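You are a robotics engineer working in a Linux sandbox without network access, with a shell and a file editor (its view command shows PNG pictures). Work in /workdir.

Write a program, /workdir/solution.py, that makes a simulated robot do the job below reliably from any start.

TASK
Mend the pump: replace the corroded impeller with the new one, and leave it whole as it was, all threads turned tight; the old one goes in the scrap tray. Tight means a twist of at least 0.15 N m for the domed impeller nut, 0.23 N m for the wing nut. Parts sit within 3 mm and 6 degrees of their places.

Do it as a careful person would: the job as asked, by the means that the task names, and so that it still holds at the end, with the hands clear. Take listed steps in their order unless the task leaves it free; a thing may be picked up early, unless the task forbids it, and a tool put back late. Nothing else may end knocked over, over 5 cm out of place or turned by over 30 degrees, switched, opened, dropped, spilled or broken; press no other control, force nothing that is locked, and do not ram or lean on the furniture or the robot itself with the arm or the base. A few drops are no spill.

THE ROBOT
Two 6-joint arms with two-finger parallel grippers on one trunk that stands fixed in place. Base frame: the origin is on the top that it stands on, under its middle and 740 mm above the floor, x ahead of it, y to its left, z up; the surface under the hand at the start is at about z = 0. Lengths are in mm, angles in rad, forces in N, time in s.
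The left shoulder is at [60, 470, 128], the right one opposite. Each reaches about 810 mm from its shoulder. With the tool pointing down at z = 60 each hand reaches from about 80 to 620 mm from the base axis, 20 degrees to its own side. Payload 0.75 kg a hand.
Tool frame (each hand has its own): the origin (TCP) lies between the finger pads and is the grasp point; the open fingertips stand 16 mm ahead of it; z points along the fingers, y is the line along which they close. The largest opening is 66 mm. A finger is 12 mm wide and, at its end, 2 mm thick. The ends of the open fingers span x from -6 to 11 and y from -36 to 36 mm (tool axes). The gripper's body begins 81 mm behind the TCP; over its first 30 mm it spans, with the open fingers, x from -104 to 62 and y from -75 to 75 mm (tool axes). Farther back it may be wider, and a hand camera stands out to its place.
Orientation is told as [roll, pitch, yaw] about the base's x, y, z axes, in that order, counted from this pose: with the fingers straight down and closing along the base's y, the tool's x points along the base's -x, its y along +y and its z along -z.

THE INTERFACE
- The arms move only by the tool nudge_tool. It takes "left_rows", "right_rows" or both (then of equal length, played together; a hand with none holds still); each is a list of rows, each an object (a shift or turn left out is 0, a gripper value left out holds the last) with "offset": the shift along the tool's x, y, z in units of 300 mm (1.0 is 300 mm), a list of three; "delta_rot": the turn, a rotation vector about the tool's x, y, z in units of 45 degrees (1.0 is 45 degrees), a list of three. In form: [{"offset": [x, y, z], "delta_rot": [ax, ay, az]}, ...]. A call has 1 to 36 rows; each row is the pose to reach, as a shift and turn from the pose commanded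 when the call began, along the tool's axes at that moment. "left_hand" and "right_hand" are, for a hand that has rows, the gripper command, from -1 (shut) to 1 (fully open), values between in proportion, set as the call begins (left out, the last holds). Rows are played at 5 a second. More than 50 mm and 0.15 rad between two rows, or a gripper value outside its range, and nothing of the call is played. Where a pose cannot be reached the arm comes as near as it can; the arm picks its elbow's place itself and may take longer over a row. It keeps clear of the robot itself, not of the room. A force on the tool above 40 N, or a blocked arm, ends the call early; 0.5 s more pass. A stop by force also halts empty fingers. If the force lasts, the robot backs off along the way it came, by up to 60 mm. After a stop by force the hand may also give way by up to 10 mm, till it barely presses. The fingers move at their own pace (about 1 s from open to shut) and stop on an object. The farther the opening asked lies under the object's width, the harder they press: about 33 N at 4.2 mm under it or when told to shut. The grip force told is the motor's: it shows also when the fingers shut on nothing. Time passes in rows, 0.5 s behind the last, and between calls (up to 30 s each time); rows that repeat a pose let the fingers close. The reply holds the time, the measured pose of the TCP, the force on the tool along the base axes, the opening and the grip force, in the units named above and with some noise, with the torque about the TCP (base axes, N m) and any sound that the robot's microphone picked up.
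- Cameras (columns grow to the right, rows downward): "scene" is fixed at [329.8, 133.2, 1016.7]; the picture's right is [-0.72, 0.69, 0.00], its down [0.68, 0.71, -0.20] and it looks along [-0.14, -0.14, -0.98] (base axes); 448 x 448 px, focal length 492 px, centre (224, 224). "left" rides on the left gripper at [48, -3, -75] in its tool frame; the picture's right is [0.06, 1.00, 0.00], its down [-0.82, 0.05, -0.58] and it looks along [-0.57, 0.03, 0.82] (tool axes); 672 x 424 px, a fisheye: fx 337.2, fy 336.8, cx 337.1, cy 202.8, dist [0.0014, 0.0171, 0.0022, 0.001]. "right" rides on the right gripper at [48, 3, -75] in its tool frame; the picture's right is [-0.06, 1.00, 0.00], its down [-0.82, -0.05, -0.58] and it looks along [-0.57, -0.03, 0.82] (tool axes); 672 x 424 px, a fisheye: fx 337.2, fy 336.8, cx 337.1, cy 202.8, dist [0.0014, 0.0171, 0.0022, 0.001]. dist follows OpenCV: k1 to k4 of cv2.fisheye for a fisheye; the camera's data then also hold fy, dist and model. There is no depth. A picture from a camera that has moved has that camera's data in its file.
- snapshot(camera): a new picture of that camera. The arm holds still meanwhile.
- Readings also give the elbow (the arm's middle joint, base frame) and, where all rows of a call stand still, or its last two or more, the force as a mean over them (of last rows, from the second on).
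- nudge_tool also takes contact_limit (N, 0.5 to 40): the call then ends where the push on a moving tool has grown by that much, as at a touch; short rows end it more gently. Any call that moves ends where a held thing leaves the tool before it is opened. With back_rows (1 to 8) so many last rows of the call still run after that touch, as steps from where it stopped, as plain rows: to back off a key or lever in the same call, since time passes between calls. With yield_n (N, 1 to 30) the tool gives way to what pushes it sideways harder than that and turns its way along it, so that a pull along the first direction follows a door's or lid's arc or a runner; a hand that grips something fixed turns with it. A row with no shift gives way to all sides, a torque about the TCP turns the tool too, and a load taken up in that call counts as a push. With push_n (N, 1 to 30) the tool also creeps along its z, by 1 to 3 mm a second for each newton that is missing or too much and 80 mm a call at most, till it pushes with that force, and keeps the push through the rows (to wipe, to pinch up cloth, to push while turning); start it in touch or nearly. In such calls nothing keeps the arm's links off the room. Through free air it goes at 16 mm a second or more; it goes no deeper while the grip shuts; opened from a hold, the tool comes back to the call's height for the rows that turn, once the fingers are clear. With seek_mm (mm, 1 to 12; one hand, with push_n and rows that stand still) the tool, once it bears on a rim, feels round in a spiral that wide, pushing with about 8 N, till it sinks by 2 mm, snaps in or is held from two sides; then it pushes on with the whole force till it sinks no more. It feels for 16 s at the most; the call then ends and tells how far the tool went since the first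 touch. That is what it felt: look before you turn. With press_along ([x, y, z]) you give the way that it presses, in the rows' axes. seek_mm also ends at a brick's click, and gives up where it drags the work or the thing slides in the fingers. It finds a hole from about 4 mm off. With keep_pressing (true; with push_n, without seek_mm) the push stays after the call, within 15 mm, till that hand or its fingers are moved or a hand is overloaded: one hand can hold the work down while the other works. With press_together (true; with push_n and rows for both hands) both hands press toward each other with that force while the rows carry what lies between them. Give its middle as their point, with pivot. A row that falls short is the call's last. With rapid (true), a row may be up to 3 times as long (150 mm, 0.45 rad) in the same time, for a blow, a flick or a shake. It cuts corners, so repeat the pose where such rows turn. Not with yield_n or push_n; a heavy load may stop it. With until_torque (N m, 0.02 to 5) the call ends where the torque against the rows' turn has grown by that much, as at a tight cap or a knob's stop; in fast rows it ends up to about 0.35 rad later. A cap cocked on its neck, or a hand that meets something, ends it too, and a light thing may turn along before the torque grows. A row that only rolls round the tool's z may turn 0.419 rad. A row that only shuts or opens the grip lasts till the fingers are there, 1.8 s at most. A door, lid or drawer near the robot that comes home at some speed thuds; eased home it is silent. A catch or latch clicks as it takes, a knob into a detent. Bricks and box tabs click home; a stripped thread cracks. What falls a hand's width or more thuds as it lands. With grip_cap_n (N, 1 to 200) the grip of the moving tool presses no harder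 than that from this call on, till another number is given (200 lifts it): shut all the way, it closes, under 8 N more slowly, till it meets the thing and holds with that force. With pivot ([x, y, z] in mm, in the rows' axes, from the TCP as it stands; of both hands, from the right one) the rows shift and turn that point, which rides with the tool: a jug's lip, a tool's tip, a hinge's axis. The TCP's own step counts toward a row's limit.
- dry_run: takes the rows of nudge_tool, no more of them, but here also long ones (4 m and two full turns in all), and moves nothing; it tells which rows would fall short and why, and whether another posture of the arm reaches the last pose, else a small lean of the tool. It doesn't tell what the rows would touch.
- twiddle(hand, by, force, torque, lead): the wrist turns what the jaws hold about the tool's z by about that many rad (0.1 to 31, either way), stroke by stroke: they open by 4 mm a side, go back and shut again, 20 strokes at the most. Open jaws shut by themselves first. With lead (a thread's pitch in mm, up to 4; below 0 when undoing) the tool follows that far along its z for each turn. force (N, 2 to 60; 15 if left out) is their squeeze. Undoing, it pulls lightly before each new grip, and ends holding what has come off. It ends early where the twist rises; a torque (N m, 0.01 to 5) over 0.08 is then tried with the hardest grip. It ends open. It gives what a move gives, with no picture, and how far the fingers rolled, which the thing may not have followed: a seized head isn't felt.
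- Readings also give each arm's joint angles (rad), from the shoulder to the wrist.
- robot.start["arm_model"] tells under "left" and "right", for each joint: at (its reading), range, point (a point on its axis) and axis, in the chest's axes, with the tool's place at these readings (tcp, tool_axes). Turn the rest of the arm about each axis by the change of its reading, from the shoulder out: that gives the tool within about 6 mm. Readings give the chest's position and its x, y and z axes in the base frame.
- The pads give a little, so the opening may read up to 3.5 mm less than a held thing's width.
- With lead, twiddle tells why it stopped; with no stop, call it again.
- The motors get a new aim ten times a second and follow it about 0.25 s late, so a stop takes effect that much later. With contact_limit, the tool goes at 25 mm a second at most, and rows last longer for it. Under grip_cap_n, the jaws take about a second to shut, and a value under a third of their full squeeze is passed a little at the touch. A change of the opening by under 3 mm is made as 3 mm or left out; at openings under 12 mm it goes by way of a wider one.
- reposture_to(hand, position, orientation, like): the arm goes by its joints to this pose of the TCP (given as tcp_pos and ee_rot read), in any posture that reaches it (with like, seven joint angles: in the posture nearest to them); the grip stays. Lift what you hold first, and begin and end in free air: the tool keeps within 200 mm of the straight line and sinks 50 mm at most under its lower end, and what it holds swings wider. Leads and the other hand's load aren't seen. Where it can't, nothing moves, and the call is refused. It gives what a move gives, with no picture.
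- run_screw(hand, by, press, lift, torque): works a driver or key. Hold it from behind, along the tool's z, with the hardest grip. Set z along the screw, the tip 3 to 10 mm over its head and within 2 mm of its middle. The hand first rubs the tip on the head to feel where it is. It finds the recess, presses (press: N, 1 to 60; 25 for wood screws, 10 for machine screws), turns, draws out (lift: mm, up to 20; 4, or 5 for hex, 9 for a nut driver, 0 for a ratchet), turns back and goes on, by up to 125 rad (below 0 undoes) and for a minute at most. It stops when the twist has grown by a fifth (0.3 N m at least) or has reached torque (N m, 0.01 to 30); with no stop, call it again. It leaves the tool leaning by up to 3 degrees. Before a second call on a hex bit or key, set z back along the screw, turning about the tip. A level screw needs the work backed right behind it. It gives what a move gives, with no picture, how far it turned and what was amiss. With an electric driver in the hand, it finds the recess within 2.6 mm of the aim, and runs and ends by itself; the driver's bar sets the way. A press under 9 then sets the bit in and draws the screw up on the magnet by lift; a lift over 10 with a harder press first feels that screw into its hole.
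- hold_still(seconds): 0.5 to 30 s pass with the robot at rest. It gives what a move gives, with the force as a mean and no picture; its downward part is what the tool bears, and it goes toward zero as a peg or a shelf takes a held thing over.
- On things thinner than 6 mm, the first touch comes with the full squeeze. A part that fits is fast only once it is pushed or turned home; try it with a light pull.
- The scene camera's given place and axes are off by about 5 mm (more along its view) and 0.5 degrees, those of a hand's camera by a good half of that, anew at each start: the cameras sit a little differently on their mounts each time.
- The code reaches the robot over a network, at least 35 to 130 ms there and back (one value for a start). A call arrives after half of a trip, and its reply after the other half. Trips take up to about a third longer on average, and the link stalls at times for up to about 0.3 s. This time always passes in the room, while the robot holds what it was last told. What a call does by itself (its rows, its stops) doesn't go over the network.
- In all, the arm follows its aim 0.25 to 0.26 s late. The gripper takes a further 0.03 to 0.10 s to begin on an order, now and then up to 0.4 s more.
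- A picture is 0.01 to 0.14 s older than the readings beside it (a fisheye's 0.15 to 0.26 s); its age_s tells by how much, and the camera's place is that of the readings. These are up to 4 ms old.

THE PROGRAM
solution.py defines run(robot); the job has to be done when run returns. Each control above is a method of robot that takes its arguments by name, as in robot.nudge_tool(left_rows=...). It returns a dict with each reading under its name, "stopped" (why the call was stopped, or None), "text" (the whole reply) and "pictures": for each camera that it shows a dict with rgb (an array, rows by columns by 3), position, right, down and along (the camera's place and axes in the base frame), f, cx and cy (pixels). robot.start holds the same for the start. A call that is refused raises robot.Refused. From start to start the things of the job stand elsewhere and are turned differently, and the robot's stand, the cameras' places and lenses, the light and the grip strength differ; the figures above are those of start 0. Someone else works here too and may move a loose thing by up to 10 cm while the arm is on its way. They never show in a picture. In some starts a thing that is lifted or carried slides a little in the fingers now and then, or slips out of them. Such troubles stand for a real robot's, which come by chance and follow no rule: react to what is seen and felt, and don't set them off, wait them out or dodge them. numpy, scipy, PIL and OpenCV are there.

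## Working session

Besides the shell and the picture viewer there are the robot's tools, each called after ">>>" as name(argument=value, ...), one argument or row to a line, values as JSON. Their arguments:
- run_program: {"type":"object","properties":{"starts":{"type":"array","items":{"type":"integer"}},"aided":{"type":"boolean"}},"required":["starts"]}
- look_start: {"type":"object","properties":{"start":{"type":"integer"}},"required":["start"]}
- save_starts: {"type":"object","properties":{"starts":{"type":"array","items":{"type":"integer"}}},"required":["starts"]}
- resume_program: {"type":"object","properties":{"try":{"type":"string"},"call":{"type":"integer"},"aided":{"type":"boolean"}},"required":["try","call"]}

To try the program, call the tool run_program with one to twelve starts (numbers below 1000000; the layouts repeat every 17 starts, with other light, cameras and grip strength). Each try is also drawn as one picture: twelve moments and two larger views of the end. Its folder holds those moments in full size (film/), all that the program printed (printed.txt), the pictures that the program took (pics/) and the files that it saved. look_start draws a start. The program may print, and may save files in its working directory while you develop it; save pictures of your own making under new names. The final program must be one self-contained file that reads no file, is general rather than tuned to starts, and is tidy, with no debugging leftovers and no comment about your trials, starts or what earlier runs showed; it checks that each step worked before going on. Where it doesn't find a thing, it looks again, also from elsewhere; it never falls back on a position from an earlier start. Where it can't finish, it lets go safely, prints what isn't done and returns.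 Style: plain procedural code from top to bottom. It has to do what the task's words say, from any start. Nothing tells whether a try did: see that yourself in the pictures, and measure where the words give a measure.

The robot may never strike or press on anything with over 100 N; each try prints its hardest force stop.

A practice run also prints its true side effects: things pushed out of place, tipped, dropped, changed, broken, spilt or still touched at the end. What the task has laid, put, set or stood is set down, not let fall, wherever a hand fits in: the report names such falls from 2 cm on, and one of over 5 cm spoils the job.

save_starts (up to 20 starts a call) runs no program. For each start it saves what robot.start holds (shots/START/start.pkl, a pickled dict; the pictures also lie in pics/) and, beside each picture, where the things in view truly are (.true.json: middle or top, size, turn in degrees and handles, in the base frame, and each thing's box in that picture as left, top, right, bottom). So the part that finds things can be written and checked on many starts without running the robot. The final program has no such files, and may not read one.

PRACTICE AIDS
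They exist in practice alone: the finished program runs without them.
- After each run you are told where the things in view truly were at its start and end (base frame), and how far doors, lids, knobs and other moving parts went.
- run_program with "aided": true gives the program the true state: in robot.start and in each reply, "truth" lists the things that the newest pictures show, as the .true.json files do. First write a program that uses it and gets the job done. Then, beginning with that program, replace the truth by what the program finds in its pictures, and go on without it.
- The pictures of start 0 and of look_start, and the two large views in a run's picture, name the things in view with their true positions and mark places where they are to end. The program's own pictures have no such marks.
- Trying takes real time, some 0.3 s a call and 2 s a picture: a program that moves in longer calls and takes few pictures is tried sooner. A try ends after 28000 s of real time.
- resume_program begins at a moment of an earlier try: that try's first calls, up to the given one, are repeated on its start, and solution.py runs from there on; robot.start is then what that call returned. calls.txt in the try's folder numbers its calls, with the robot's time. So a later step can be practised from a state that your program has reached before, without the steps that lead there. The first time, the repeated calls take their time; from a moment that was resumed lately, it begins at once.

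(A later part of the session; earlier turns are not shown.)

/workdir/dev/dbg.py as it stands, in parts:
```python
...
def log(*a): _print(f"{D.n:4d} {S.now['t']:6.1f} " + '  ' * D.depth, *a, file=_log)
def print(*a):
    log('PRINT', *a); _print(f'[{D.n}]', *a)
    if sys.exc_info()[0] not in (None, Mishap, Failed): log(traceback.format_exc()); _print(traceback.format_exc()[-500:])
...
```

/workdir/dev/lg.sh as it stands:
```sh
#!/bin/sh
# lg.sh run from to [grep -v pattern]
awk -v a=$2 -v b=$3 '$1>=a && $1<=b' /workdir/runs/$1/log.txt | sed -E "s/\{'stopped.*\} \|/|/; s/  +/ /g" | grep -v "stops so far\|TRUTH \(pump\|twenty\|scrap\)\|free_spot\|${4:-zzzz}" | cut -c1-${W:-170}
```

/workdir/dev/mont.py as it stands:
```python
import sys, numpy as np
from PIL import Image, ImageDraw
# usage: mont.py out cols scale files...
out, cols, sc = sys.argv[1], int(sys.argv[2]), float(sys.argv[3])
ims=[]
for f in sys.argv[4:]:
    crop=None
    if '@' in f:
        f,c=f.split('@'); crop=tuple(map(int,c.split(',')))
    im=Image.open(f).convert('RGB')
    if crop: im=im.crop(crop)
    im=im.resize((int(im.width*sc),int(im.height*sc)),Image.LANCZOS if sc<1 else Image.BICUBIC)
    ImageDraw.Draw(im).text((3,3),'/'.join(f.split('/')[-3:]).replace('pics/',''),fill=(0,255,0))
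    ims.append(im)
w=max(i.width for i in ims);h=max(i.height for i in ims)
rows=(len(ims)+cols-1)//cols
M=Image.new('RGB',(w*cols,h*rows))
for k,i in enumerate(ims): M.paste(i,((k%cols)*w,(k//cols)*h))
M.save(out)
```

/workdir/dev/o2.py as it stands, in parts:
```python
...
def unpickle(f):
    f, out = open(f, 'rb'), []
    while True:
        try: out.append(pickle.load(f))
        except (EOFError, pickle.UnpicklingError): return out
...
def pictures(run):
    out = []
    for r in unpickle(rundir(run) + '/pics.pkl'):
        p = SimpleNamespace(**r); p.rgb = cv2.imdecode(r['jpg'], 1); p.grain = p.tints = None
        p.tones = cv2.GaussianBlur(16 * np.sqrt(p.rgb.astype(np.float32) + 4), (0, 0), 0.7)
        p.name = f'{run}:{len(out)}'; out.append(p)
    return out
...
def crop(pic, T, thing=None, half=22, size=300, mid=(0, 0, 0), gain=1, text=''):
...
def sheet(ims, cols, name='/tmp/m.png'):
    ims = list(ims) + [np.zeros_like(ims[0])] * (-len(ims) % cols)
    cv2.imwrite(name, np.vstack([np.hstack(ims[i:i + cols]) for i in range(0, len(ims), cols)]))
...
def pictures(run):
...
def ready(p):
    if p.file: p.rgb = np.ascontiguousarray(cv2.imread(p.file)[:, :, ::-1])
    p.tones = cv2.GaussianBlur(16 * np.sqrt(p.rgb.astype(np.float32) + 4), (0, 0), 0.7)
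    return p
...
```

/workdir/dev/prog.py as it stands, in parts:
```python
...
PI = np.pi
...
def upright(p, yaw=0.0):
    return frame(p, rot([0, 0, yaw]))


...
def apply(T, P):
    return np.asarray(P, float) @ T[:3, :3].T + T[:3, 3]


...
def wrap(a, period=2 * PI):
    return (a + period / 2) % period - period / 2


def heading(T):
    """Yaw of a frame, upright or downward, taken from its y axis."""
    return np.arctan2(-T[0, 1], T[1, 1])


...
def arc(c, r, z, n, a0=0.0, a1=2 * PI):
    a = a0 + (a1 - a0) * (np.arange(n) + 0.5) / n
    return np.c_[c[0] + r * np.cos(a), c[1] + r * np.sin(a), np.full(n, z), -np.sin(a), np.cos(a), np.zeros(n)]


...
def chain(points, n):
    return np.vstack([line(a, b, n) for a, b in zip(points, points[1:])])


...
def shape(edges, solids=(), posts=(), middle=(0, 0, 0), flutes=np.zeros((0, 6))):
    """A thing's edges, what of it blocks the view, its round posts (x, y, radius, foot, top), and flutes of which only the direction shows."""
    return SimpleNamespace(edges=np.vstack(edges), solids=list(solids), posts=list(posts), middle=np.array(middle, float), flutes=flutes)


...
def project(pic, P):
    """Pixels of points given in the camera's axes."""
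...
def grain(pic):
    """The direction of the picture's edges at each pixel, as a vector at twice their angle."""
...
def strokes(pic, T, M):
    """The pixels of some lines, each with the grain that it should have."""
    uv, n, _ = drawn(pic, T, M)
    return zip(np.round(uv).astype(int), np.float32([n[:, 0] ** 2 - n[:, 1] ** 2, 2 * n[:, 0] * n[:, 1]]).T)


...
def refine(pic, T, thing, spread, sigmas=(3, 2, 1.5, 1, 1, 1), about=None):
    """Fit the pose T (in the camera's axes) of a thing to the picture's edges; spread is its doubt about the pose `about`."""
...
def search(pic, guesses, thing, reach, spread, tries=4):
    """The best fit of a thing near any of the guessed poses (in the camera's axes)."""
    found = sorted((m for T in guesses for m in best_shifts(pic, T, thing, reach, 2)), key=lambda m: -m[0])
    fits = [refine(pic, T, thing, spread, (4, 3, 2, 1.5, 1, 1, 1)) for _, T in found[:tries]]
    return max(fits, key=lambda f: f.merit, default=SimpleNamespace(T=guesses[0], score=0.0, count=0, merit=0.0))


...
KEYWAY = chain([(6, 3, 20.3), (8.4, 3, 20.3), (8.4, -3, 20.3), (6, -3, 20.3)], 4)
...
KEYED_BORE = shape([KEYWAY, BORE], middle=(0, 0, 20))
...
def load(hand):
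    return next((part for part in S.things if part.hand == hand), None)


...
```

```bash
cd /workdir/dev; P=../runs/061_start336/pics; python mont.py /tmp/m.png 2 1 $P/352_left.png $P/357_left.png $P/361_left.png $P/363_left.png; cat o2.py; cat $P/352_left.json | head -40
```

```text
"""Offline helpers on the whole program."""
import sys, pickle, glob, time
sys.path.insert(0, '/workdir/dev')
import prog
from prog import *
np.set_printoptions(precision=2, suppress=True, linewidth=170)
def unpickle(f):
    f, out = open(f, 'rb'), []
    while True:
        try: out.append(pickle.load(f))
        except (EOFError, pickle.UnpicklingError): return out
def rundir(run): return sorted(glob.glob(f'/workdir/runs/{run}'))[0]
def pictures(run):
    out = []
    for r in unpickle(rundir(run) + '/pics.pkl'):
        p = SimpleNamespace(**r); p.rgb = cv2.imdecode(r['jpg'], 1); p.grain = p.tints = None
        p.tones = cv2.GaussianBlur(16 * np.sqrt(p.rgb.astype(np.float32) + 4), (0, 0), 0.7)
        p.name = f'{run}:{len(out)}'; out.append(p)
    return out
def old_survey(k):
    run = f'023_start{k}' if k < 12 else f'024_start{k}'
    st = unpickle(rundir(run) + '/states.pkl')[-1][1]; vars(S).update(st); S.dice = np.random.default_rng(0)
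    for o in (0, 14): S.P[o + 3, o + 3] = S.P[o + 4, o + 4] = 0.05 ** 2; S.P[o + 5, o + 5] = 0.06 ** 2
    truth = {t['name']: t for n, name, a, r in unpickle(rundir(run) + '/replies.pkl') for t in r.get('truth', [])}
    return pictures(run), truth
def crop(pic, T, thing=None, half=22, size=300, mid=(0, 0, 0), gain=1, text=''):
    c = apply(T, mid); uv = project(pic, c)[0]; k = size / (2 * half * pic.f[0] / norm(c))
    A = np.array([[k, 0, size / 2 - k * uv[0]], [0, k, size / 2 - k * uv[1]]])
    im = cv2.warpAffine(np.ascontiguousarray(np.clip(pic.rgb[:, :, ::-1] * float(gain), 0, 255).astype(np.uint8)), A, (size, size), flags=cv2.INTER_CUBIC)
    if thing is not None:
        M = in_view(pic, T, thing)
        if len(M):
            for u, v in project(pic, apply(T, M[:, :3])) @ A[:, :2].T + A[:, 2]: cv2.circle(im, (int(round(u)), int(round(v))), 0, (0, 255, 0), -1)
    cv2.putText(im, pic.name + ' ' + text, (2, 12), 0, .4, (255, 255, 255)); return im
def sheet(ims, cols, name='/tmp/m.png'):
    ims = list(ims) + [np.zeros_like(ims[0])] * (-len(ims) % cols)
    cv2.imwrite(name, np.vstack([np.hstack(ims[i:i + cols]) for i in range(0, len(ims), cols)]))
def draw_map(marks=(), text=''):
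    im = np.full((350, 420, 3), 255, np.uint8); px = lambda p: (int(210 - p[1] * .4), int(230 - p[0] * .4))
    for p in obstacles(): cv2.circle(im, px(p), 1, (int(200 - min(p[2], 200)), 160, int(min(p[2], 255))), -1)
    for p, r in marks: cv2.circle(im, px(p), int(r * .4), (255, 0, 0), 1)
    cv2.putText(im, text, (2, 12), 0, .5, (0, 0, 0)); return im
def pictures(run):
    out = {}
    files = sorted((f for f in glob.glob(rundir(run) + '/pics/*.png') if '/000_' not in f), key=lambda f: int(f.split('/')[-1].split('_')[0]))
    records = unpickle(rundir(run) + '/pics.pkl'); files = files[-len(records):]
    for r in records:
        p = SimpleNamespace(**r); p.grain = p.tints = None
        p.file = None if 'jpg' in r else files[len(out)]
        p.name = f'{run}:{getattr(p, "n", len(out))}'; out[getattr(p, 'n', len(out))] = p
        if 'jpg' in r: p.rgb = cv2.imdecode(r['jpg'], 1); ready(p)
    return out if p.file else list(out.values())
def ready(p):
    if p.file: p.rgb = np.ascontiguousarray(cv2.imread(p.file)[:, :, ::-1])
    p.tones = cv2.GaussianBlur(16 * np.sqrt(p.rgb.astype(np.float32) + 4), (0, 0), 0.7)
    return p
def state(run, n):
    """The state at the start of the step that holds call n."""
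    st = [s for s in unpickle(rundir(run) + '/states.pkl') if s[0] <= n][-1]; vars(S).update(st[2]); return st[:2]
{"position": [192.2, 359.1, 146.1], "right": [0.9657, 0.2596, -0.01], "down": [0.2205, -0.7986, 0.5602], "along": [0.1374, -0.5431, -0.8283], "f": 337.2, "cx": 337.1, "cy": 202.8, "fy": 336.8, "dist": [0.0014, 0.0171, 0.0022, 0.001], "model": "fisheye", "age_s": 0.227}
```

View /tmp/m.png

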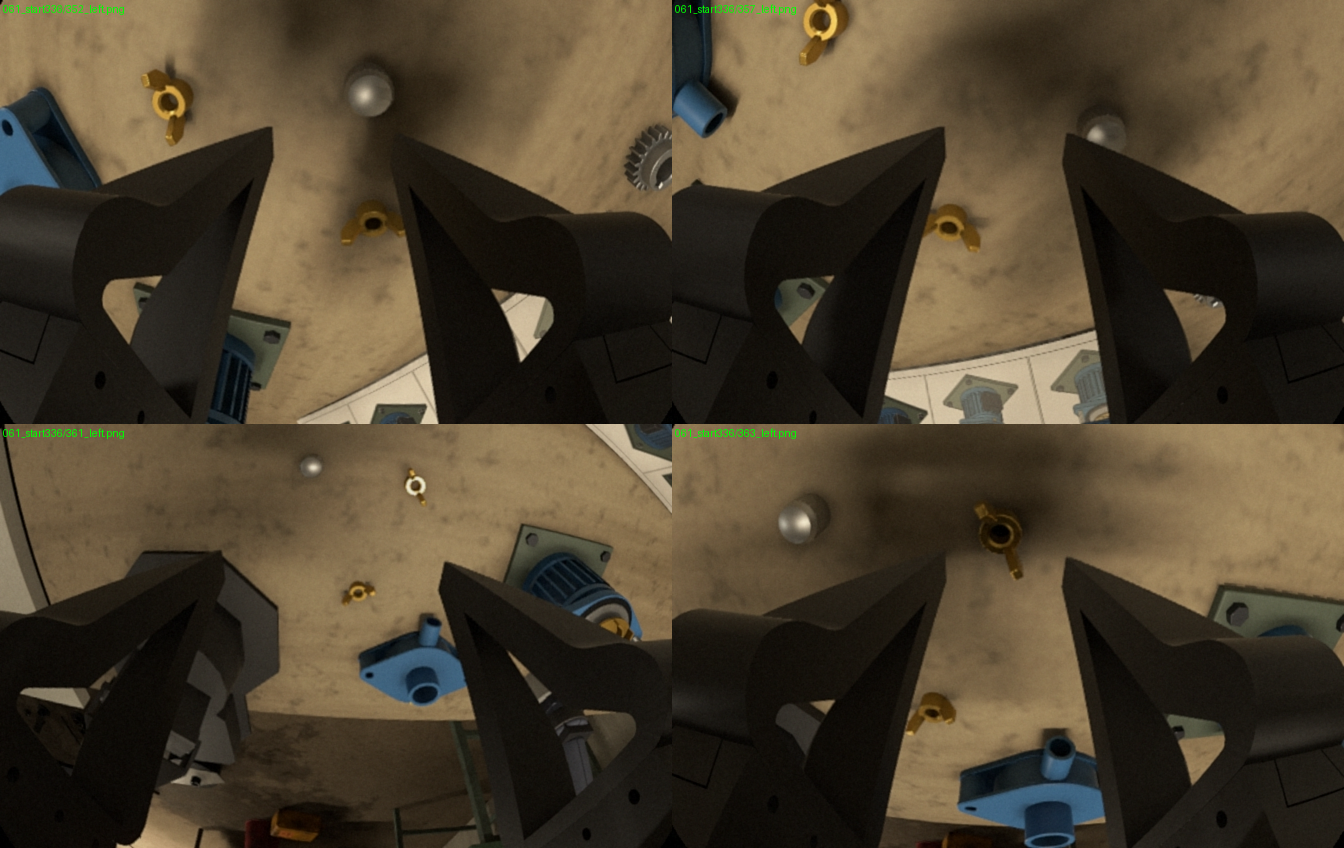

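```bash
cd /workdir/dev; W=200 ./lg.sh 061_start342 311 322; echo; W=200 ./lg.sh 061_start345 288 299; echo; W=200 ./lg.sh 061_start346 280 294
```

```text
 312 612.5 TRUTH corroded impeller (72.0, 229.0, 14.0, 63.0, 0)
 314 615.9 fit IMPELLER pic314 score 0.53 n 328 [ 82.9 228.5 5.7] yaw 63.4 lean 0.3 off [ 1.2 -0.4 0.4 0.3 0. 2.8]
 314 615.9 - see_loose pic314 corroded impeller => True 
 315 615.9 ======== step 6 push_on new impeller cpu 55
 315 615.9 - plan new impeller left None => [ns, 1.37] 
 315 615.9 - plan new impeller right None => [None, inf] 
 315 615.9 > take new impeller left ns
 316 620.6 - travel left [252.8 291. 82.7] yaw -104.1 lean 11.5 42 => None | l [247.9 288.9 81.7] yaw -104.5 lean 12.3 q6 -1.26 F [-0.7, 1.0, -0.3] T [-0.01, -0.02, -0.05] w 42.2 g 0.2
 317 620.6 fit WING_NUT pic317 score 0.27 n 203 [ 231.2 -176.1 -13.2] yaw -93.0 lean 0.2 off [ -4.3 -18.2 -15.2 0.1 0.1 -2.7]
 317 620.6 fit WING_NUT pic317 score 0.55 n 175 [ 195.6 -297.7 -2.5] yaw -95.3 lean 0.3 off [-0.8 -7.6 -2.7 -0.2 0.2 -5.7]
 317 620.6 fit IMPELLER pic317 score 0.63 n 333 [249.4 281.9 0.6] yaw 45.8 lean 0.3 off [-0.6 1. -2.3 -0.2 -0.2 -0. ]
 317 620.6 - keyed_side pic317 [249.4 281.9 0.6] yaw 45.8 lean 0.3 => [249.4 281.9 0.6] yaw 105.8 lean 0.3 
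 317 620.6 - see_loose pic317 new impeller => True 
 317 620.6 PRINT Mishap: the new impeller lies otherwise than it seemed.
 317 620.6 > back_off
 319 625.2 - plan new impeller left None => [ns, 1.31] 
 319 625.2 - plan new impeller right None => [None, inf] 
 319 625.2 > take new impeller left ns
 320 628.4 - travel left [249.2 291.6 80.4] yaw -89.2 lean 11.5 42 => None | l [250.9 291.9 79.9] yaw -88.5 lean 11.2 q6 -0.93 F [-0.1, 0.1, 0.3] T [0.03, 0.01, -0.01] w 42.2 g 0.2
 321 628.4 fit WING_NUT pic321 score 0.28 n 198 [ 231.6 -176.6 -13.5] yaw -91.3 lean 0.1 off [ -3.9 -17.9 -15.5 0. 0.1 -1. ]
 321 628.4 fit WING_NUT pic321 score 0.67 n 167 [ 194.6 -298. -2.5] yaw -91.1 lean 0.3 off [-0.6 -8.6 -2.7 -0.2 0.2 -1.6]
 321 628.4 fit IMPELLER pic321 score 0.67 n 331 [249.4 282.1 0.8] yaw 104.9 lean 0.4 off [ 0.2 -0.1 0.2 -0.4 0.1 -0.9]
 321 628.4 - keyed_side pic321 [249.4 282.1 0.8] yaw 104.9 lean 0.4 => [249.4 282.1 0.8] yaw 104.9 lean 0.4 
 321 628.4 - see_loose pic321 new impeller => True 
 322 630.4 - travel left [249.3 285. 47.3] yaw -90.1 lean 11.5 42 => None | l [250.3 285.1 47.3] yaw -90.0 lean 11.4 q6 -0.98 F [0.6, 0.1, 1.1] T [0.02, 0.03, 0.0] w 42.2 g 0.1

 288 584.1 TRUTH corroded impeller (252.0, -236.0, 14.0, -148.0, 0)
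 289 585.1 TRUTH corroded impeller (252.0, -229.0, 14.0, -148.0, 0)
 291 588.3 fit IMPELLER pic291 score 0.53 n 319 [ 249.6 -229.5 4.9] yaw -147.1 lean 0.6 off [-3.3 -7.6 0.9 0.4 -0.4 3.1]
 291 588.3 - see_loose pic291 corroded impeller => True 
 292 588.3 ======== step 6 push_on new impeller cpu 55
 292 588.3 - plan new impeller left None => [None, inf] 
 292 588.3 - plan new impeller right None => [ns, 1.92] 
 292 588.3 > take new impeller right ns
 293 596.7 - travel right [ 26.1 -235.4 78. ] yaw 156.0 lean 20.6 42 => None | r [ 27.4 -234.5 78.3] yaw 156.5 lean 20.2 q6 -1.52 F [0.1, 1.9, 0.1] T [-0.06, -0.03, 0.01] w 42.3 g 0.1
 294 596.7 fit WING_NUT pic294 score 0.00 n 0 [259.6 208. 1.9] yaw 29.1 lean 0.0 off [ 0. -0. 0. 0. 0. 0.]
 294 596.7 fit WING_NUT pic294 score 0.00 n 0 [259.7 288.9 0.5] yaw -119.9 lean 0.0 off [-0. -0. 0. 0. 0. 0.]
 294 596.7 fit IMPELLER pic294 score 0.55 n 329 [ 15. -225.4 -0.3] yaw -8.5 lean 1.0 off [ 6.5 3.1 -0.8 0.3 0.9 0.5]
 294 596.7 - keyed_side pic294 [ 15. -225.4 -0.3] yaw -8.5 lean 1.0 => [ 15. -225.4 -0.3] yaw -128.5 lean 1.0 
 294 596.7 - see_loose pic294 new impeller => True 
 294 596.7 PRINT Mishap: the new impeller lies otherwise than it seemed.
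 294 596.7 > back_off
 296 601.1 - plan new impeller left None => [None, inf] 
 296 601.1 - plan new impeller right None => [ns, 1.91] 
 296 601.1 > take new impeller right ns
 297 608.0 - travel right [ -3.1 -232.6 77.2] yaw 21.5 lean 20.6 42 => None | r [ -2.1 -231.6 75.5] yaw 20.9 lean 21.6 q6 2.02 F [0.1, 0.7, 1.3] T [-0.03, -0.04, -0.02] w 42.3 g 0.1
 298 608.0 fit WING_NUT pic298 score 0.00 n 0 [259.6 208. 1.9] yaw 29.1 lean 0.0 off [-0. -0. 0. -0. -0. 0.]
 298 608.0 fit WING_NUT pic298 score 0.00 n 0 [259.7 288.9 0.5] yaw -119.9 lean 0.0 off [-0. 0. -0. -0. 0. 0.]
 298 608.0 fit IMPELLER pic298 score 0.63 n 327 [ 13.9 -225.3 1.8] yaw -128.2 lean 0.2 off [ 0.6 -1.1 2.1 0.2 -0.1 0.3]
 298 608.0 - keyed_side pic298 [ 13.9 -225.3 1.8] yaw -128.2 lean 0.2 => [ 13.9 -225.3 1.8] yaw -128.2 lean 0.2 
 298 608.0 - see_loose pic298 new impeller => True 
 299 609.7 - travel right [ 6.8 -228.1 47.5] yaw 21.8 lean 20.6 42 => None | r [ 9.1 -227.5 47.5] yaw 21.7 lean 20.7 q6 2.01 F [-0.2, 0.0, 0.4] T [-0.03, 0.01, -0.03] w 42.3 g 0.0

 281 585.6 fit IMPELLER pic281 score 0.53 n 317 [ 118.8 -192.1 4.2] yaw -149.5 lean 0.3 off [-0.3 -0.2 -0.2 0.2 0.2 0.8]
 281 585.6 - see_loose pic281 corroded impeller => True 
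 282 585.6 ======== step 6 push_on new impeller cpu 52
 282 585.6 - plan new impeller left None => [ns, 4.87] 
 282 585.6 - plan new impeller right None => [ns, 4.13] 
 282 585.6 > take new impeller left ns
 283 591.8 - travel right [ 310.2 -399.5 320. ] yaw -0.0 lean 0.0 => None | r [ 309.4 -399.7 318.4] yaw 0.7 lean 1.5 q6 0.26 F [-0.9, 0.1, -2.5] T [-0.01, -0.02, 0.01] w 42.3 g 0.1
 284 596.6 - travel left [172.8 -46.9 82.9] yaw -48.3 lean 0.0 42 => None | l [168.1 -49.7 84.1] yaw -49.0 lean 1.4 q6 0.60 F [-0.8, 0.0, 0.5] T [-0.04, 0.0, 0.04] w 42.0 g 0.1
 285 596.6 fit WING_NUT pic285 score 0.00 n 0 [230.5 339. 0.1] yaw -120.8 lean 0.0 off [-0. 0. -0. -0. 0. -0.]
 285 596.6 fit WING_NUT pic285 score 0.00 n 0 [239.7 200. 0.9] yaw 59.1 lean 0.0 off [-0. 0. -0. -0. -0. -0.]
 285 596.6 fit IMPELLER pic285 score 0.54 n 340 [177.7 -48.3 0.9] yaw 45.2 lean 1.1 off [ 2.6 -7.2 -1.5 -1.1 -0.2 3.5]
 285 596.6 - keyed_side pic285 [177.7 -48.3 0.9] yaw 45.2 lean 1.1 => [177.7 -48.3 0.9] yaw 105.2 lean 1.1 
 285 596.6 - see_loose pic285 new impeller => True 
 285 596.6 PRINT Mishap: the new impeller lies otherwise than it seemed.
 285 596.6 > back_off
 287 601.2 - plan new impeller left None => [ns, 4.94] 
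 287 601.2 - plan new impeller right None => [None, inf] 
 287 601.2 > take new impeller left ns
 288 606.0 - travel left [176. -50.8 81.4] yaw -119.8 lean 0.0 42 => None | l [176.8 -50.5 81.7] yaw -119.3 lean 0.1 q6 -0.65 F [-0.3, -0.8, 1.2] T [0.04, -0.04, 0.03] w 42.0 g 0.0
 289 606.0 fit WING_NUT pic289 score 0.00 n 0 [230.5 339. 0.1] yaw -120.8 lean 0.0 off [ 0. 0. -0. -0. 0. -0.]
 289 606.0 fit WING_NUT pic289 score 0.00 n 0 [239.7 200. 0.9] yaw 59.1 lean 0.0 off [-0. -0. -0. 0. -0. 0.]
 289 606.0 fit IMPELLER pic289 score 0.60 n 340 [178.5 -49. -1.2] yaw 107.2 lean 1.1 off [-0.9 -0.6 -2.1 -0.8 0.7 2. ]
 289 606.0 - keyed_side pic289 [178.5 -49. -1.2] yaw 107.2 lean 1.1 => [178.5 -49. -1.2] yaw 167.2 lean 1.1 
 289 606.0 - see_loose pic289 new impeller => True 
 289 606.0 PRINT Mishap: the new impeller lies otherwise than it seemed.
 289 606.0 > back_off
 291 610.5 - plan new impeller left None => [ns, 4.14] 
 291 610.5 - plan new impeller right None => [ns, 3.96] 
 291 610.5 > take new impeller left ns
 292 617.0 - travel left [180.6 -51. 79.3] yaw -42.8 lean 0.0 42 => None | l [180.5 -51.1 80.3] yaw -42.8 lean 0.1 q6 0.68 F [-0.1, 0.1, 0.5] T [0.01, 0.06, -0.05] w 42.0 g 0.0
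 293 617.0 fit WING_NUT pic293 score 0.00 n 0 [230.5 339. 0.1] yaw -120.8 lean 0.0 off [ 0. 0. 0. 0. -0. 0.]
 293 617.0 fit WING_NUT pic293 score 0.00 n 0 [239.7 200. 0.9] yaw 59.1 lean 0.0 off [-0. 0. 0. -0. 0. -0.]
 293 617.0 fit IMPELLER pic293 score 0.60 n 340 [178.4 -48.7 0.4] yaw 167.3 lean 0.8 off [-0.1 -0.2 1.5 -0.5 -0.6 0.1]
 293 617.0 - keyed_side pic293 [178.4 -48.7 0.4] yaw 167.3 lean 0.8 => [178.4 -48.7 0.4] yaw 167.3 lean 0.8 
 293 617.0 - see_loose pic293 new impeller => True 
 294 618.9 - travel left [180.7 -50.8 46.9] yaw -42.7 lean 0.0 42 => None | l [180.2 -51.3 46.8] yaw -42.7 lean 0.2 q6 0.68 F [0.3, -1.4, 0.9] T [0.04, -0.02, -0.01] w 42.0 g 0.1
```

```bash
cd /workdir/dev; W=200 ./lg.sh 061_start343 276 296; echo; W=220 ./lg.sh 061_start337 588 602; echo;  W=200 ./lg.sh 061_start347 312 330
```

```text
 276 560.3 - travel right [159. 60.1 152.7] yaw 59.6 lean 20.6 42 => None | r [156.8 61.7 153.8] yaw 59.6 lean 20.4 q6 0.45 F [-1.2, -3.3, -0.3] T [-0.03, 0.03, 0.0] w 42.2 g 0.1
 277 560.3 fit pump pic277 score 0.63 n 294 [162.8 66.6 0.5] yaw -90.5 lean 0.5 off [-1.1 -0.4 0.5 0.1 -0.5 -0.1]
 285 568.9 - trim right [161.9 65.4 137.7] yaw 59.6 lean 20.6 1.00 => None | miss [-0.6 -0.3 2.5 0.2 0.5 -0.4]
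 286 568.9 TRUTH corroded impeller (160.0, 70.0, 117.0, -84.0, 1)
 286 570.5 PRINT Mishap: the fingers closed to 27.4 mm instead of 22.3.
 286 570.5 > back_off
 287 570.5 TRUTH corroded impeller (160.0, 70.0, 117.0, -84.0, 0)
 288 574.4 - plan corroded impeller right [ 218.8 -214.5 4. ] => [ns, 1.98] 
 288 574.4 > take corroded impeller right ns
 289 578.4 - travel right [162.8 53.2 169.5] yaw 89.6 lean 20.6 42 => None | r [162.4 54.5 168.6] yaw 89.7 lean 20.8 q6 -0.24 F [-0.4, 1.5, 1.0] T [-0.06, -0.03, 0.0] w 41.1 g 0.0
 290 578.4 fit pump pic290 score 0.60 n 290 [161. 66.3 0.5] yaw -90.4 lean 0.5 off [-0.3 -1.7 0.5 -0.1 -0.5 0. ]
 291 580.2 - travel right [163.4 60. 152.7] yaw 89.7 lean 20.6 42 => None | r [165.4 59. 155.6] yaw 89.4 lean 21.2 q6 -0.23 F [-0.1, 0.2, 0.9] T [-0.06, 0.02, 0.09] w 41.1 g 0.0
 292 580.2 fit pump pic292 score 0.58 n 286 [163. 66.8 -0.1] yaw -90.3 lean 0.5 off [-0.4 -0.3 -0.1 -0. -0.5 -0. ]
 296 585.2 - trim right [163.4 65.8 137.7] yaw 89.7 lean 20.6 1.00 => None | miss [-0.6 0.3 -1. 0. -0.3 0.4]

 590 1072.2 - trim right [ 0.4 -172. 21.9] yaw 29.9 lean 0.0 1.00 => None | miss [-0.4 0.6 -0.9 -0.2 0.2 -0.4]
 591 1073.8 - shut_on right 15.70 2.50 => None r [ 0.9 -172.3 22.8] yaw 30.3 lean 0.4 q6 1.32 F [-0.2, 0.2, 0.4] T [-0.02, 0.03, 0.02] w 15.5 g 32.9
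 592 1073.8 fit WING_NUT pic592 score 0.65 n 161 [ 0.8 -172.8 2.6] yaw -151.8 lean 0.5 off [-0.4 0.6 -0.4 0.2 0.4 -1.8]
 592 1073.8 fit WING_NUT pic592 score 0.62 n 157 [ 1.1 -172.8 2. ] yaw -151.1 lean 1.7 off 
 593 1073.8 TRUTH wing nut (4.0, -171.0, 57.0, -152.0, 1)
 593 1076.1 - target_now wing nut None => [158.2 28.4 127. ] yaw -149.8 lean 0.0 
 593 1076.1 - sweep wing nut => 0.26 
 593 1076.1 > line_up wing nut <lambda> 142.00
 594 1076.1 TRUTH wing nut (232.0, -114.0, 172.0, 13.0, 0)
 595 1084.6 TRUTH wing nut (241.0, 47.0, 173.0, 14.0, 0)
 595 1084.6 TRUTH wing nut (160.0, -88.0, 138.0, -69.0, 0)
 595 1086.9 PRINT Mishap: right hand out of reach, approached as far as the arm can.
 595 1086.9 > back_off
 595 1086.9 - target_now wing nut None => [158.2 28.4 127. ] yaw -89.8 lean 0.0 
 595 1086.9 - sweep wing nut => 6.02 
 595 1086.9 > line_up wing nut <lambda> 142.00
 596 1086.9 TRUTH wing nut (157.0, 27.0, 157.0, -17.0, 1)
 596 1090.4 - travel right [158.3 28.3 174.4] yaw 165.0 lean 0.0 => None | r [156.3 26.9 167.3] yaw 165.1 lean 0.7 q6 -1.43 F [1.0, 3.4, 0.7] T [-0.03, 0.02, 0.0] w 15.5 g 33.3
 597 1090.4 fit WING_NUT pic597 score 0.59 n 161 [156.9 26.5 146.8] yaw -17.0 lean 0.2 off [-0.1 -0.1 -0.2 0.2 0. 0.1]
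 597 1090.4 fit WING_NUT pic597 score 0.63 n 170 [157.1 26.3 147.8] yaw -16.8 lean 3.2 off 
 597 1090.4 fit pump pic597 score 0.64 n 220 [158.1 -30.9 -0.9] yaw -89.8 lean 0.4 off [ 0.7 0.3 -0.9 -0.3 -0.3 -0.1]
 598 1090.4 TRUTH wing nut (161.0, 28.0, 156.0, -17.0, 0)
 598 1092.0 - travel right [158.3 28.1 165.6] yaw 165.0 lean 0.0 => None | r [159.3 27.8 166.9] yaw 164.6 lean 0.2 q6 -1.43 F [0.4, 3.6, 1.0] T [-0.04, -0.01, -0.04] w 15.5 g 33.5
 599 1092.0 fit WING_NUT pic599 score 0.62 n 161 [159.5 28. 146.2] yaw -17.3 lean 0.6 off [-0.1 -0.1 -0.1 -0.1 -0. 0.1]
 599 1092.0 fit WING_NUT pic599 score 0.65 n 157 [159.4 28. 145.7] yaw -17.8 lean 1.9 off 
 599 1092.0 fit pump pic599 score 0.58 n 221 [157.6 -30.1 -0.1] yaw -90.1 lean 0.3 off [ 0.2 -0.1 -0.1 -0.3 -0.1 -0.3]
 600 1092.0 TRUTH wing nut (161.0, 28.0, 154.0, -17.0, 0)
 600 1092.0 TRUTH wing nut (160.0, -88.0, 138.0, -69.0, 0)
 601 1094.1 TRUTH wing nut (158.0, 27.0, 152.0, -17.0, 0)
 602 1095.1 TRUTH wing nut (160.0, 28.0, 150.0, -17.0, 0)
 602 1096.1 - trim right [158.4 28.2 162.7] yaw 165.0 lean 0.0 2.50 [-0.3 -0. 20.7] => None | miss [-0. 0.5 1.6 0.3 -0. 0.2]
 602 1096.1 < line_up => None [ 0.5 0. 13.4] yaw 72.6 lean 0.2

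 314 635.6 - trim right [ 130.8 -148. 30.3] yaw -137.5 lean 20.6 1.00 => None | miss [ 0.2 0.5 1.5 0.4 -0. -0.3]
 315 637.2 - shut_on right 22.30 2.50 => None r [ 130.5 -148.1 28.6] yaw -137.1 lean 20.9 q6 -2.66 F [-0.3, -1.4, 1.7] T [0.06, 0.04, 0.03] w 21.9 g 33.2
 316 637.2 fit IMPELLER pic316 score 0.55 n 216 [ 129.5 -149.7 -1.3] yaw 73.2 lean 1.2 off [ 0.2 -0.1 -1.6 -0.4 -1.3 0.7]
 316 637.2 fit IMPELLER pic316 score 0.61 n 215 [ 128.4 -150.7 -2.4] yaw 71.8 lean 0.6 off 
 316 637.2 - keyed_side pic316 [ 128.4 -150.7 -2.4] yaw 71.8 lean 0.6 => [ 128.4 -150.7 -2.4] yaw 71.8 lean 0.6 
 317 637.2 TRUTH new impeller (133.0, -138.0, 48.0, 71.0, 1)
 317 639.5 - target_now new impeller None => [166.9 67.9 107. ] yaw -90.2 lean 0.0 
 317 639.5 > line_up new impeller <lambda> 142.00
 318 639.5 TRUTH new impeller (212.0, -26.0, 10.0, -93.0, 0)
 318 639.5 !! stopped in row 34 (right hand): the held thing left the tool; the commanded pose is now the measured one ['heard: thud', 'stopped in row 34 (right hand): the held thing left the tool; th
 318 647.2 PRINT Mishap: the new impeller has slipped out of the fingers.
 318 647.2 > back_off
 318 647.2 > hunt new impeller
 319 652.6 - travel right [239. 14.9 225. ] yaw -67.6 lean 0.0 66 => None | r [239.2 15.6 226. ] yaw -67.4 lean 0.1 q6 2.45 F [-1.5, -4.9, -1.8] T [0.01, -0.02, 0.02] w 65.9 g 0.0
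 320 652.6 fit WING_NUT pic320 score 0.00 n 0 [200.1 228.3 1.9] yaw 58.6 lean 0.0 off [-0. -0. -0. 0. -0. -0.]
 320 652.6 fit WING_NUT pic320 score 0.00 n 0 [238.8 398.8 0.1] yaw 89.0 lean 0.0 off [-0. 0. 0. -0. 0. -0.]
 320 652.6 fit IMPELLER pic320 score 0.69 n 348 [219.7 -30.2 -0.5] yaw 19.2 lean 0.4 off 
 320 652.6 fit IMPELLER pic320 score 0.49 n 154 [219.9 -28.3 12.3] yaw 25.2 lean 0.3 off 
 320 652.6 - find new impeller [pic320] [] [250.4 -12.8 164.6] 200 => True 
 320 652.6 > inspect new impeller
 321 657.1 - travel right [219.7 -30.2 67.5] yaw -60.0 lean 0.0 42 => None | r [218.4 -31.4 66.3] yaw -60.2 lean 0.2 q6 2.33 F [0.7, -0.4, 1.6] T [-0.02, -0.03, -0.01] w 41.9 g 0.1
 322 657.1 fit WING_NUT pic322 score 0.00 n 0 [200.1 228.3 1.9] yaw 58.6 lean 0.0 off [ 0. 0. 0. -0. 0. 0.]
 322 657.1 fit WING_NUT pic322 score 0.00 n 0 [238.8 398.8 0.1] yaw 89.0 lean 0.0 off [-0. -0. -0. -0. 0. 0.]
 322 657.1 fit IMPELLER pic322 score 0.63 n 338 [218.3 -29.1 -1.2] yaw 26.3 lean 0.4 off [-0.9 1.5 -0.6 -0.1 0.4 7.1]
 322 657.1 fit IMPELLER pic322 score 0.62 n 338 [218.3 -29.1 -1.2] yaw 26.4 lean 0.4 off 
 322 657.1 fit IMPELLER pic322 score 0.24 n 138 [217.8 -29.3 17.6] yaw 30.8 lean 0.1 off 
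 322 657.1 fit IMPELLER pic322 score 0.62 n 338 [218.3 -29.1 -1.1] yaw 26.5 lean 0.5 off 
 322 657.1 fit IMPELLER pic322 score 0.62 n 338 [218.3 -29.1 -1.2] yaw 26.3 lean 0.6 off 
 322 657.1 fit IMPELLER pic322 score 0.63 n 338 [218.3 -29.1 -1.1] yaw 26.5 lean 0.5 off 
 322 657.1 fit IMPELLER pic322 score 0.63 n 338 [218.3 -29.1 -1.1] yaw 26.6 lean 0.5 off 
 322 657.1 - keyed_side pic322 [218.3 -29.1 -1.2] yaw 26.3 lean 0.4 => [218.3 -29.1 -1.2] yaw 26.3 lean 0.4 
 322 657.1 - see_loose pic322 new impeller => True 
 322 657.1 - plan new impeller left None => [ns, 6.60] 
 322 657.1 - plan new impeller right None => [ns, 4.87] 
 322 657.1 > take new impeller right ns
 324 674.9 - travel right [236.9 -35.3 76.3] yaw 161.3 lean 20.6 42 => None | r [236.9 -35.2 78.7] yaw 161.1 lean 20.7 q6 -1.83 F [-0.9, -0.8, -0.2] T [-0.04, 0.01, 0.0] w 41.9 g 0.1
 325 674.9 fit WING_NUT pic325 score 0.00 n 0 [200.1 228.3 1.9] yaw 58.6 lean 0.0 off [ 0. -0. 0. 0. 0. 0.]
 325 674.9 fit WING_NUT pic325 score 0.00 n 0 [238.8 398.8 0.1] yaw 89.0 lean 0.0 off [-0. -0. -0. -0. 0. -0.]
 325 674.9 fit IMPELLER pic325 score 0.57 n 328 [219.6 -30.3 -1.4] yaw 27.0 lean 0.6 off [ 0.6 -1.8 -0.2 0.5 0.3 0.7]
 325 674.9 - keyed_side pic325 [219.6 -30.3 -1.4] yaw 27.0 lean 0.6 => [219.6 -30.3 -1.4] yaw -93.0 lean 0.6 
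 325 674.9 - see_loose pic325 new impeller => True 
 325 674.9 PRINT Mishap: the new impeller lies otherwise than it seemed.
 325 674.9 > back_off
 327 679.5 - plan new impeller left None => [ns, 5.92] 
 327 679.5 - plan new impeller right None => [ns, 2.29] 
 327 679.5 > take new impeller right ns
 328 684.8 - travel right [218.7 -49.9 76.1] yaw 87.0 lean 20.6 42 => None | r [218.6 -51.7 74.2] yaw 87.1 lean 20.4 q6 -0.43 F [0.1, 0.3, 0.4] T [-0.02, 0.02, 0.0] w 41.9 g 0.1
 329 684.8 fit WING_NUT pic329 score 0.39 n 183 [184.9 223.8 -11. ] yaw 58.6 lean 0.4 off [-11.7 10.6 -12.9 0.2 0.4 0.1]
 329 684.8 fit WING_NUT pic329 score 0.27 n 198 [245.6 396.1 -11.4] yaw 86.8 lean 0.2 off [ -2.6 -6.9 -11.5 -0.1 0.2 -2.2]
 329 684.8 fit IMPELLER pic329 score 0.60 n 327 [218.7 -29.2 0.6] yaw -92.5 lean 0.8 off [-1. -1. 2. 0. 0.8 0.5]
 329 684.8 - keyed_side pic329 [218.7 -29.2 0.6] yaw -92.5 lean 0.8 => [218.7 -29.2 0.6] yaw -92.5 lean 0.8 
 329 684.8 - see_loose pic329 new impeller => True 
 330 686.8 - travel right [218.4 -36.9 46.3] yaw 87.5 lean 20.6 42 => None | r [219.8 -37.6 46.9] yaw 87.0 lean 20.3 q6 -0.43 F [-1.5, -1.5, -0.2] T [-0.02, 0.05, 0.0] w 41.9 g 0.1
```

```bash
cd /workdir/dev
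cat > s32.py <<'EOF'
"""Test set for keyed_side: (pic, pose, true yaw)."""
from o2 import *
import re
cases = []
for d in sorted(glob.glob('/workdir/runs/*')):
    run = d.split('/')[-1]
    if int(run[:3]) not in (48, 57, 61, 39, 38, 37, 36): continue
    try: lines = open(d + '/log.txt').read().split('\n'); pics = pictures(run); fits = unpickle(d + '/fits.pkl')
    except Exception as e: continue
    yaw = None; todo = []
    for l in lines:
        m = re.search(r'TRUTH new impeller \((.*)\)', l)
        if m: v = eval(m.group(1)); yaw = v
        m = re.search(r'keyed_side pic(\d+) \[(.*?)\] yaw (\S+) lean (\S+) =>', l)
        if m and yaw and float(m.group(4)) < 30:
            p = np.array(m.group(2).split(), float)
            if norm(p[:2] - yaw[:2]) < 20 and abs(p[2] + 10 - yaw[2]) < 8 and abs(wrap(np.radians(float(m.group(3)) - yaw[3]), PI / 3)) < 0.12: todo.append((int(m.group(1)), p, float(m.group(3)), yaw[3]))
    for n, p, a, true in todo:
        if n not in pics: continue
        pic = pics[n]
        place = pic.pose
        F = [f for f in fits if f[0] == n and f[1] == 'IMPELLER']
        f = min(F, key=lambda f: norm((place @ f[2])[:3, 3] - p) + 10 * abs(wrap(heading(place @ f[2]) - np.radians(a))))
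        T = place @ f[2]
        k = round(wrap(np.radians(true) - heading(T)) / (PI / 3))
        cases.append((pic, T @ upright([0, 0, 0], k * PI / 3)))
print(len(cases)); pickle.dump(cases, open('keyset.pkl', 'wb'))
EOF
python s32.py
cat > s33.py <<'EOF'
from o2 import *
cases = pickle.load(open('keyset.pkl', 'rb'))
VARIANTS = dict(now=KEYED_BORE, key=shape([KEYWAY], middle=(0, 0, 20)))
res = {k: [] for k in VARIANTS}
for pic, T in cases:
    ready(pic)
    for name, sh in VARIANTS.items():
        res[name].append([refine(pic, inv(pic.pose) @ T @ upright([0, 0, 0], k * PI / 3), sh, [0.2] * 3 + [0.005] * 3, (1, 1)).score for k in range(6)])
    pic.rgb = pic.tones = pic.grain = None
for name, r in res.items():
    r = np.array(r); m = r[:, 0] - r[:, 1:].max(1)
    print(name, len(r), 'margin pct', np.percentile(m, [0, 2, 5, 10, 25, 50]).round(2), 'wrong', (m < 0).sum(), 'zero', (r[:, 0] == 0).sum())
EOF
python s33.py
```

```text
410
now 410 margin pct [-0.06 -0.01  0.02  0.04  0.08  0.12] wrong 12 zero 0
key 410 margin pct [-0.17  0.02  0.09  0.14  0.26  0.4 ] wrong 7 zero 0
```

```bash
cd /workdir/dev; cat > s33.py <<'EOF'
from o2 import *
cases = pickle.load(open('keyset.pkl', 'rb'))
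TOP = shape([arc(O, 11.2, 20.3, 44), arc(O, 6.7, 20.3, 30)], middle=(0, 0, 20))
KEY = shape([KEYWAY], middle=(0, 0, 20))
KEY2 = shape([chain([(6, 3, 20.3), (8.4, 3, 20.3)], 4), chain([(8.4, 3, 20.3), (8.4, -3, 20.3)], 10), chain([(8.4, -3, 20.3), (6, -3, 20.3)], 4)], middle=(0, 0, 20))
GAP = shape([arc(O, 6.7, 20.3, 14, -0.36, 0.36)], middle=(0, 0, 20))
SLOT = np.array([(x, y, 20.3) for x in (7.2, 7.7) for y in (-2, -1, 0, 1, 2)])
def lum(pic, T, P):
    uv = project(pic, apply(T, P)).astype(np.float32)
    return cv2.remap(pic.tones, uv[:, :1], uv[:, 1:], cv2.INTER_LINEAR)[:, 0].mean(0)
def grained(pic, T, M): return np.mean([grain(pic)[v, u] @ way for (u, v), way in strokes(pic, T, M)])
res = {}
for pic, T in cases:
    ready(pic)
    C = inv(pic.pose) @ T
    C2 = refine(pic, C, TOP, [0.5] * 3 + [0.005] * 3, (1.5, 1, 1)).T
    for tag, B in (('', C), ('c', C2)):
        P = [B @ upright([0, 0, 0], k * PI / 3) for k in range(6)]
        sc = lambda sh, s=0.2: np.array([refine(pic, p, sh, [s] * 3 + [0.005] * 3, (1, 1)).score for p in P])
        key, key2, gp = sc(KEY), sc(KEY2), sc(GAP)
        slot = np.array([lum(pic, p, SLOT) for p in P]); top = np.median([lum(pic, p, SLOT + [2.1, 0, 0]) for p in P], 0)
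        d = norm(slot - np.median(slot, 0), axis=1) / 100
        for name, v in dict(key=key, key2=key2, key_gap=key2 - gp, key_hgap=key2 - 0.5 * gp, key01=sc(KEY2, 0.1), slot=d, keyslot=key2 + d, dark=-slot.mean(1) / 100).items(): res.setdefault(name + tag, []).append(v)
    pic.rgb = pic.tones = pic.grain = None
for name, r in res.items():
    r = np.array(r); m = r[:, 0] - r[:, 1:].max(1)
    print(name, len(r), 'margin pct', np.percentile(m, [0, 2, 5, 10, 25, 50]).round(2), 'wrong', (m < 0).sum(), '<.1', (m < 0.1).sum())
pickle.dump(res, open('/tmp/res.pkl', 'wb'))
EOF
python s33.py
```

```text
key 410 margin pct [-0.17  0.02  0.09  0.14  0.26  0.4 ] wrong 7 <.1 27
key2 410 margin pct [-0.15  0.04  0.09  0.16  0.31  0.46] wrong 5 <.1 22
key_gap 410 margin pct [-0.76 -0.19 -0.01  0.1   0.29  0.54] wrong 21 <.1 40
key_hgap 410 margin pct [-0.28  0.06  0.11  0.21  0.36  0.53] wrong 6 <.1 20
key01 410 margin pct [-0.16 -0.02  0.05  0.09  0.23  0.39] wrong 11 <.1 45
slot 410 margin pct [-1.33 -0.51 -0.39 -0.19  0.13  0.48] wrong 72 <.1 96
keyslot 410 margin pct [-0.75 -0.22 -0.03  0.16  0.58  1.02] wrong 25 <.1 33
dark 410 margin pct [-0.79 -0.53 -0.3  -0.1   0.16  0.34] wrong 59 <.1 84
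keyc 410 margin pct [-0.25  0.04  0.08  0.14  0.25  0.43] wrong 6 <.1 28
key2c 410 margin pct [-0.08  0.06  0.1   0.16  0.33  0.49] wrong 4 <.1 21
key_gapc 410 margin pct [-0.67 -0.18  0.03  0.16  0.37  0.58] wrong 18 <.1 29
key_hgapc 410 margin pct [-0.33  0.02  0.13  0.25  0.4   0.56] wrong 8 <.1 15
key01c 410 margin pct [-0.14  0.    0.06  0.1   0.24  0.42] wrong 9 <.1 38
slotc 410 margin pct [-1.24 -0.52 -0.36 -0.18  0.15  0.5 ] wrong 67 <.1 88
keyslotc 410 margin pct [-0.59 -0.21 -0.04  0.19  0.64  1.09] wrong 23 <.1 32
darkc 410 margin pct [-0.78 -0.52 -0.3  -0.08  0.17  0.36] wrong 54 <.1 81
```

```bash
cd /workdir/dev; cat > s34.py <<'EOF'
from o2 import *
cases = pickle.load(open('keyset.pkl', 'rb')); res = pickle.load(open('/tmp/res.pkl', 'rb'))
r = np.array(res['key2']); m = r[:, 0] - r[:, 1:].max(1); ims = []
for i in np.argsort(m)[:15]:
    pic, T = cases[i]; ready(pic)
    ims.append(crop(pic, inv(pic.pose) @ T, shape([KEYWAY]), 16, 260, (0, 0, 20), 1.2, f'{m[i]:.2f}'))
    print(pic.name, r[i].round(2))
sheet(ims, 5)
EOF
python s34.py
```

```text
039_start29:23 [0.17 0.08 0.32 0.08 0.23 0.  ]
061_start346:285 [0.2  0.   0.09 0.24 0.07 0.08]
061_start343:316 [0.32 0.2  0.34 0.09 0.05 0.04]
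038_start29:383 [0.47 0.06 0.05 0.14 0.48 0.13]
039_start28:322 [0.1  0.01 0.   0.1  0.09 0.08]
057_start333:296 [0.42 0.31 0.09 0.41 0.13 0.15]
039_start28:333 [0.18 0.14 0.16 0.04 0.05 0.01]
039_start45:339 [0.15 0.   0.   0.12 0.1  0.02]
048_start301:23 [0.31 0.05 0.21 0.13 0.27 0.01]
038_start28:337 [0.16 0.07 0.04 0.12 0.08 0.05]
057_start333:323 [0.67 0.62 0.08 0.3  0.28 0.23]
061_start344:313 [0.29 0.23 0.07 0.13 0.06 0.09]
057_start329:23 [0.22 0.04 0.02 0.11 0.17 0.01]
057_start328:293 [0.4  0.15 0.34 0.04 0.05 0.16]
038_start27:341 [0.34 0.06 0.11 0.27 0.19 0.02]
```

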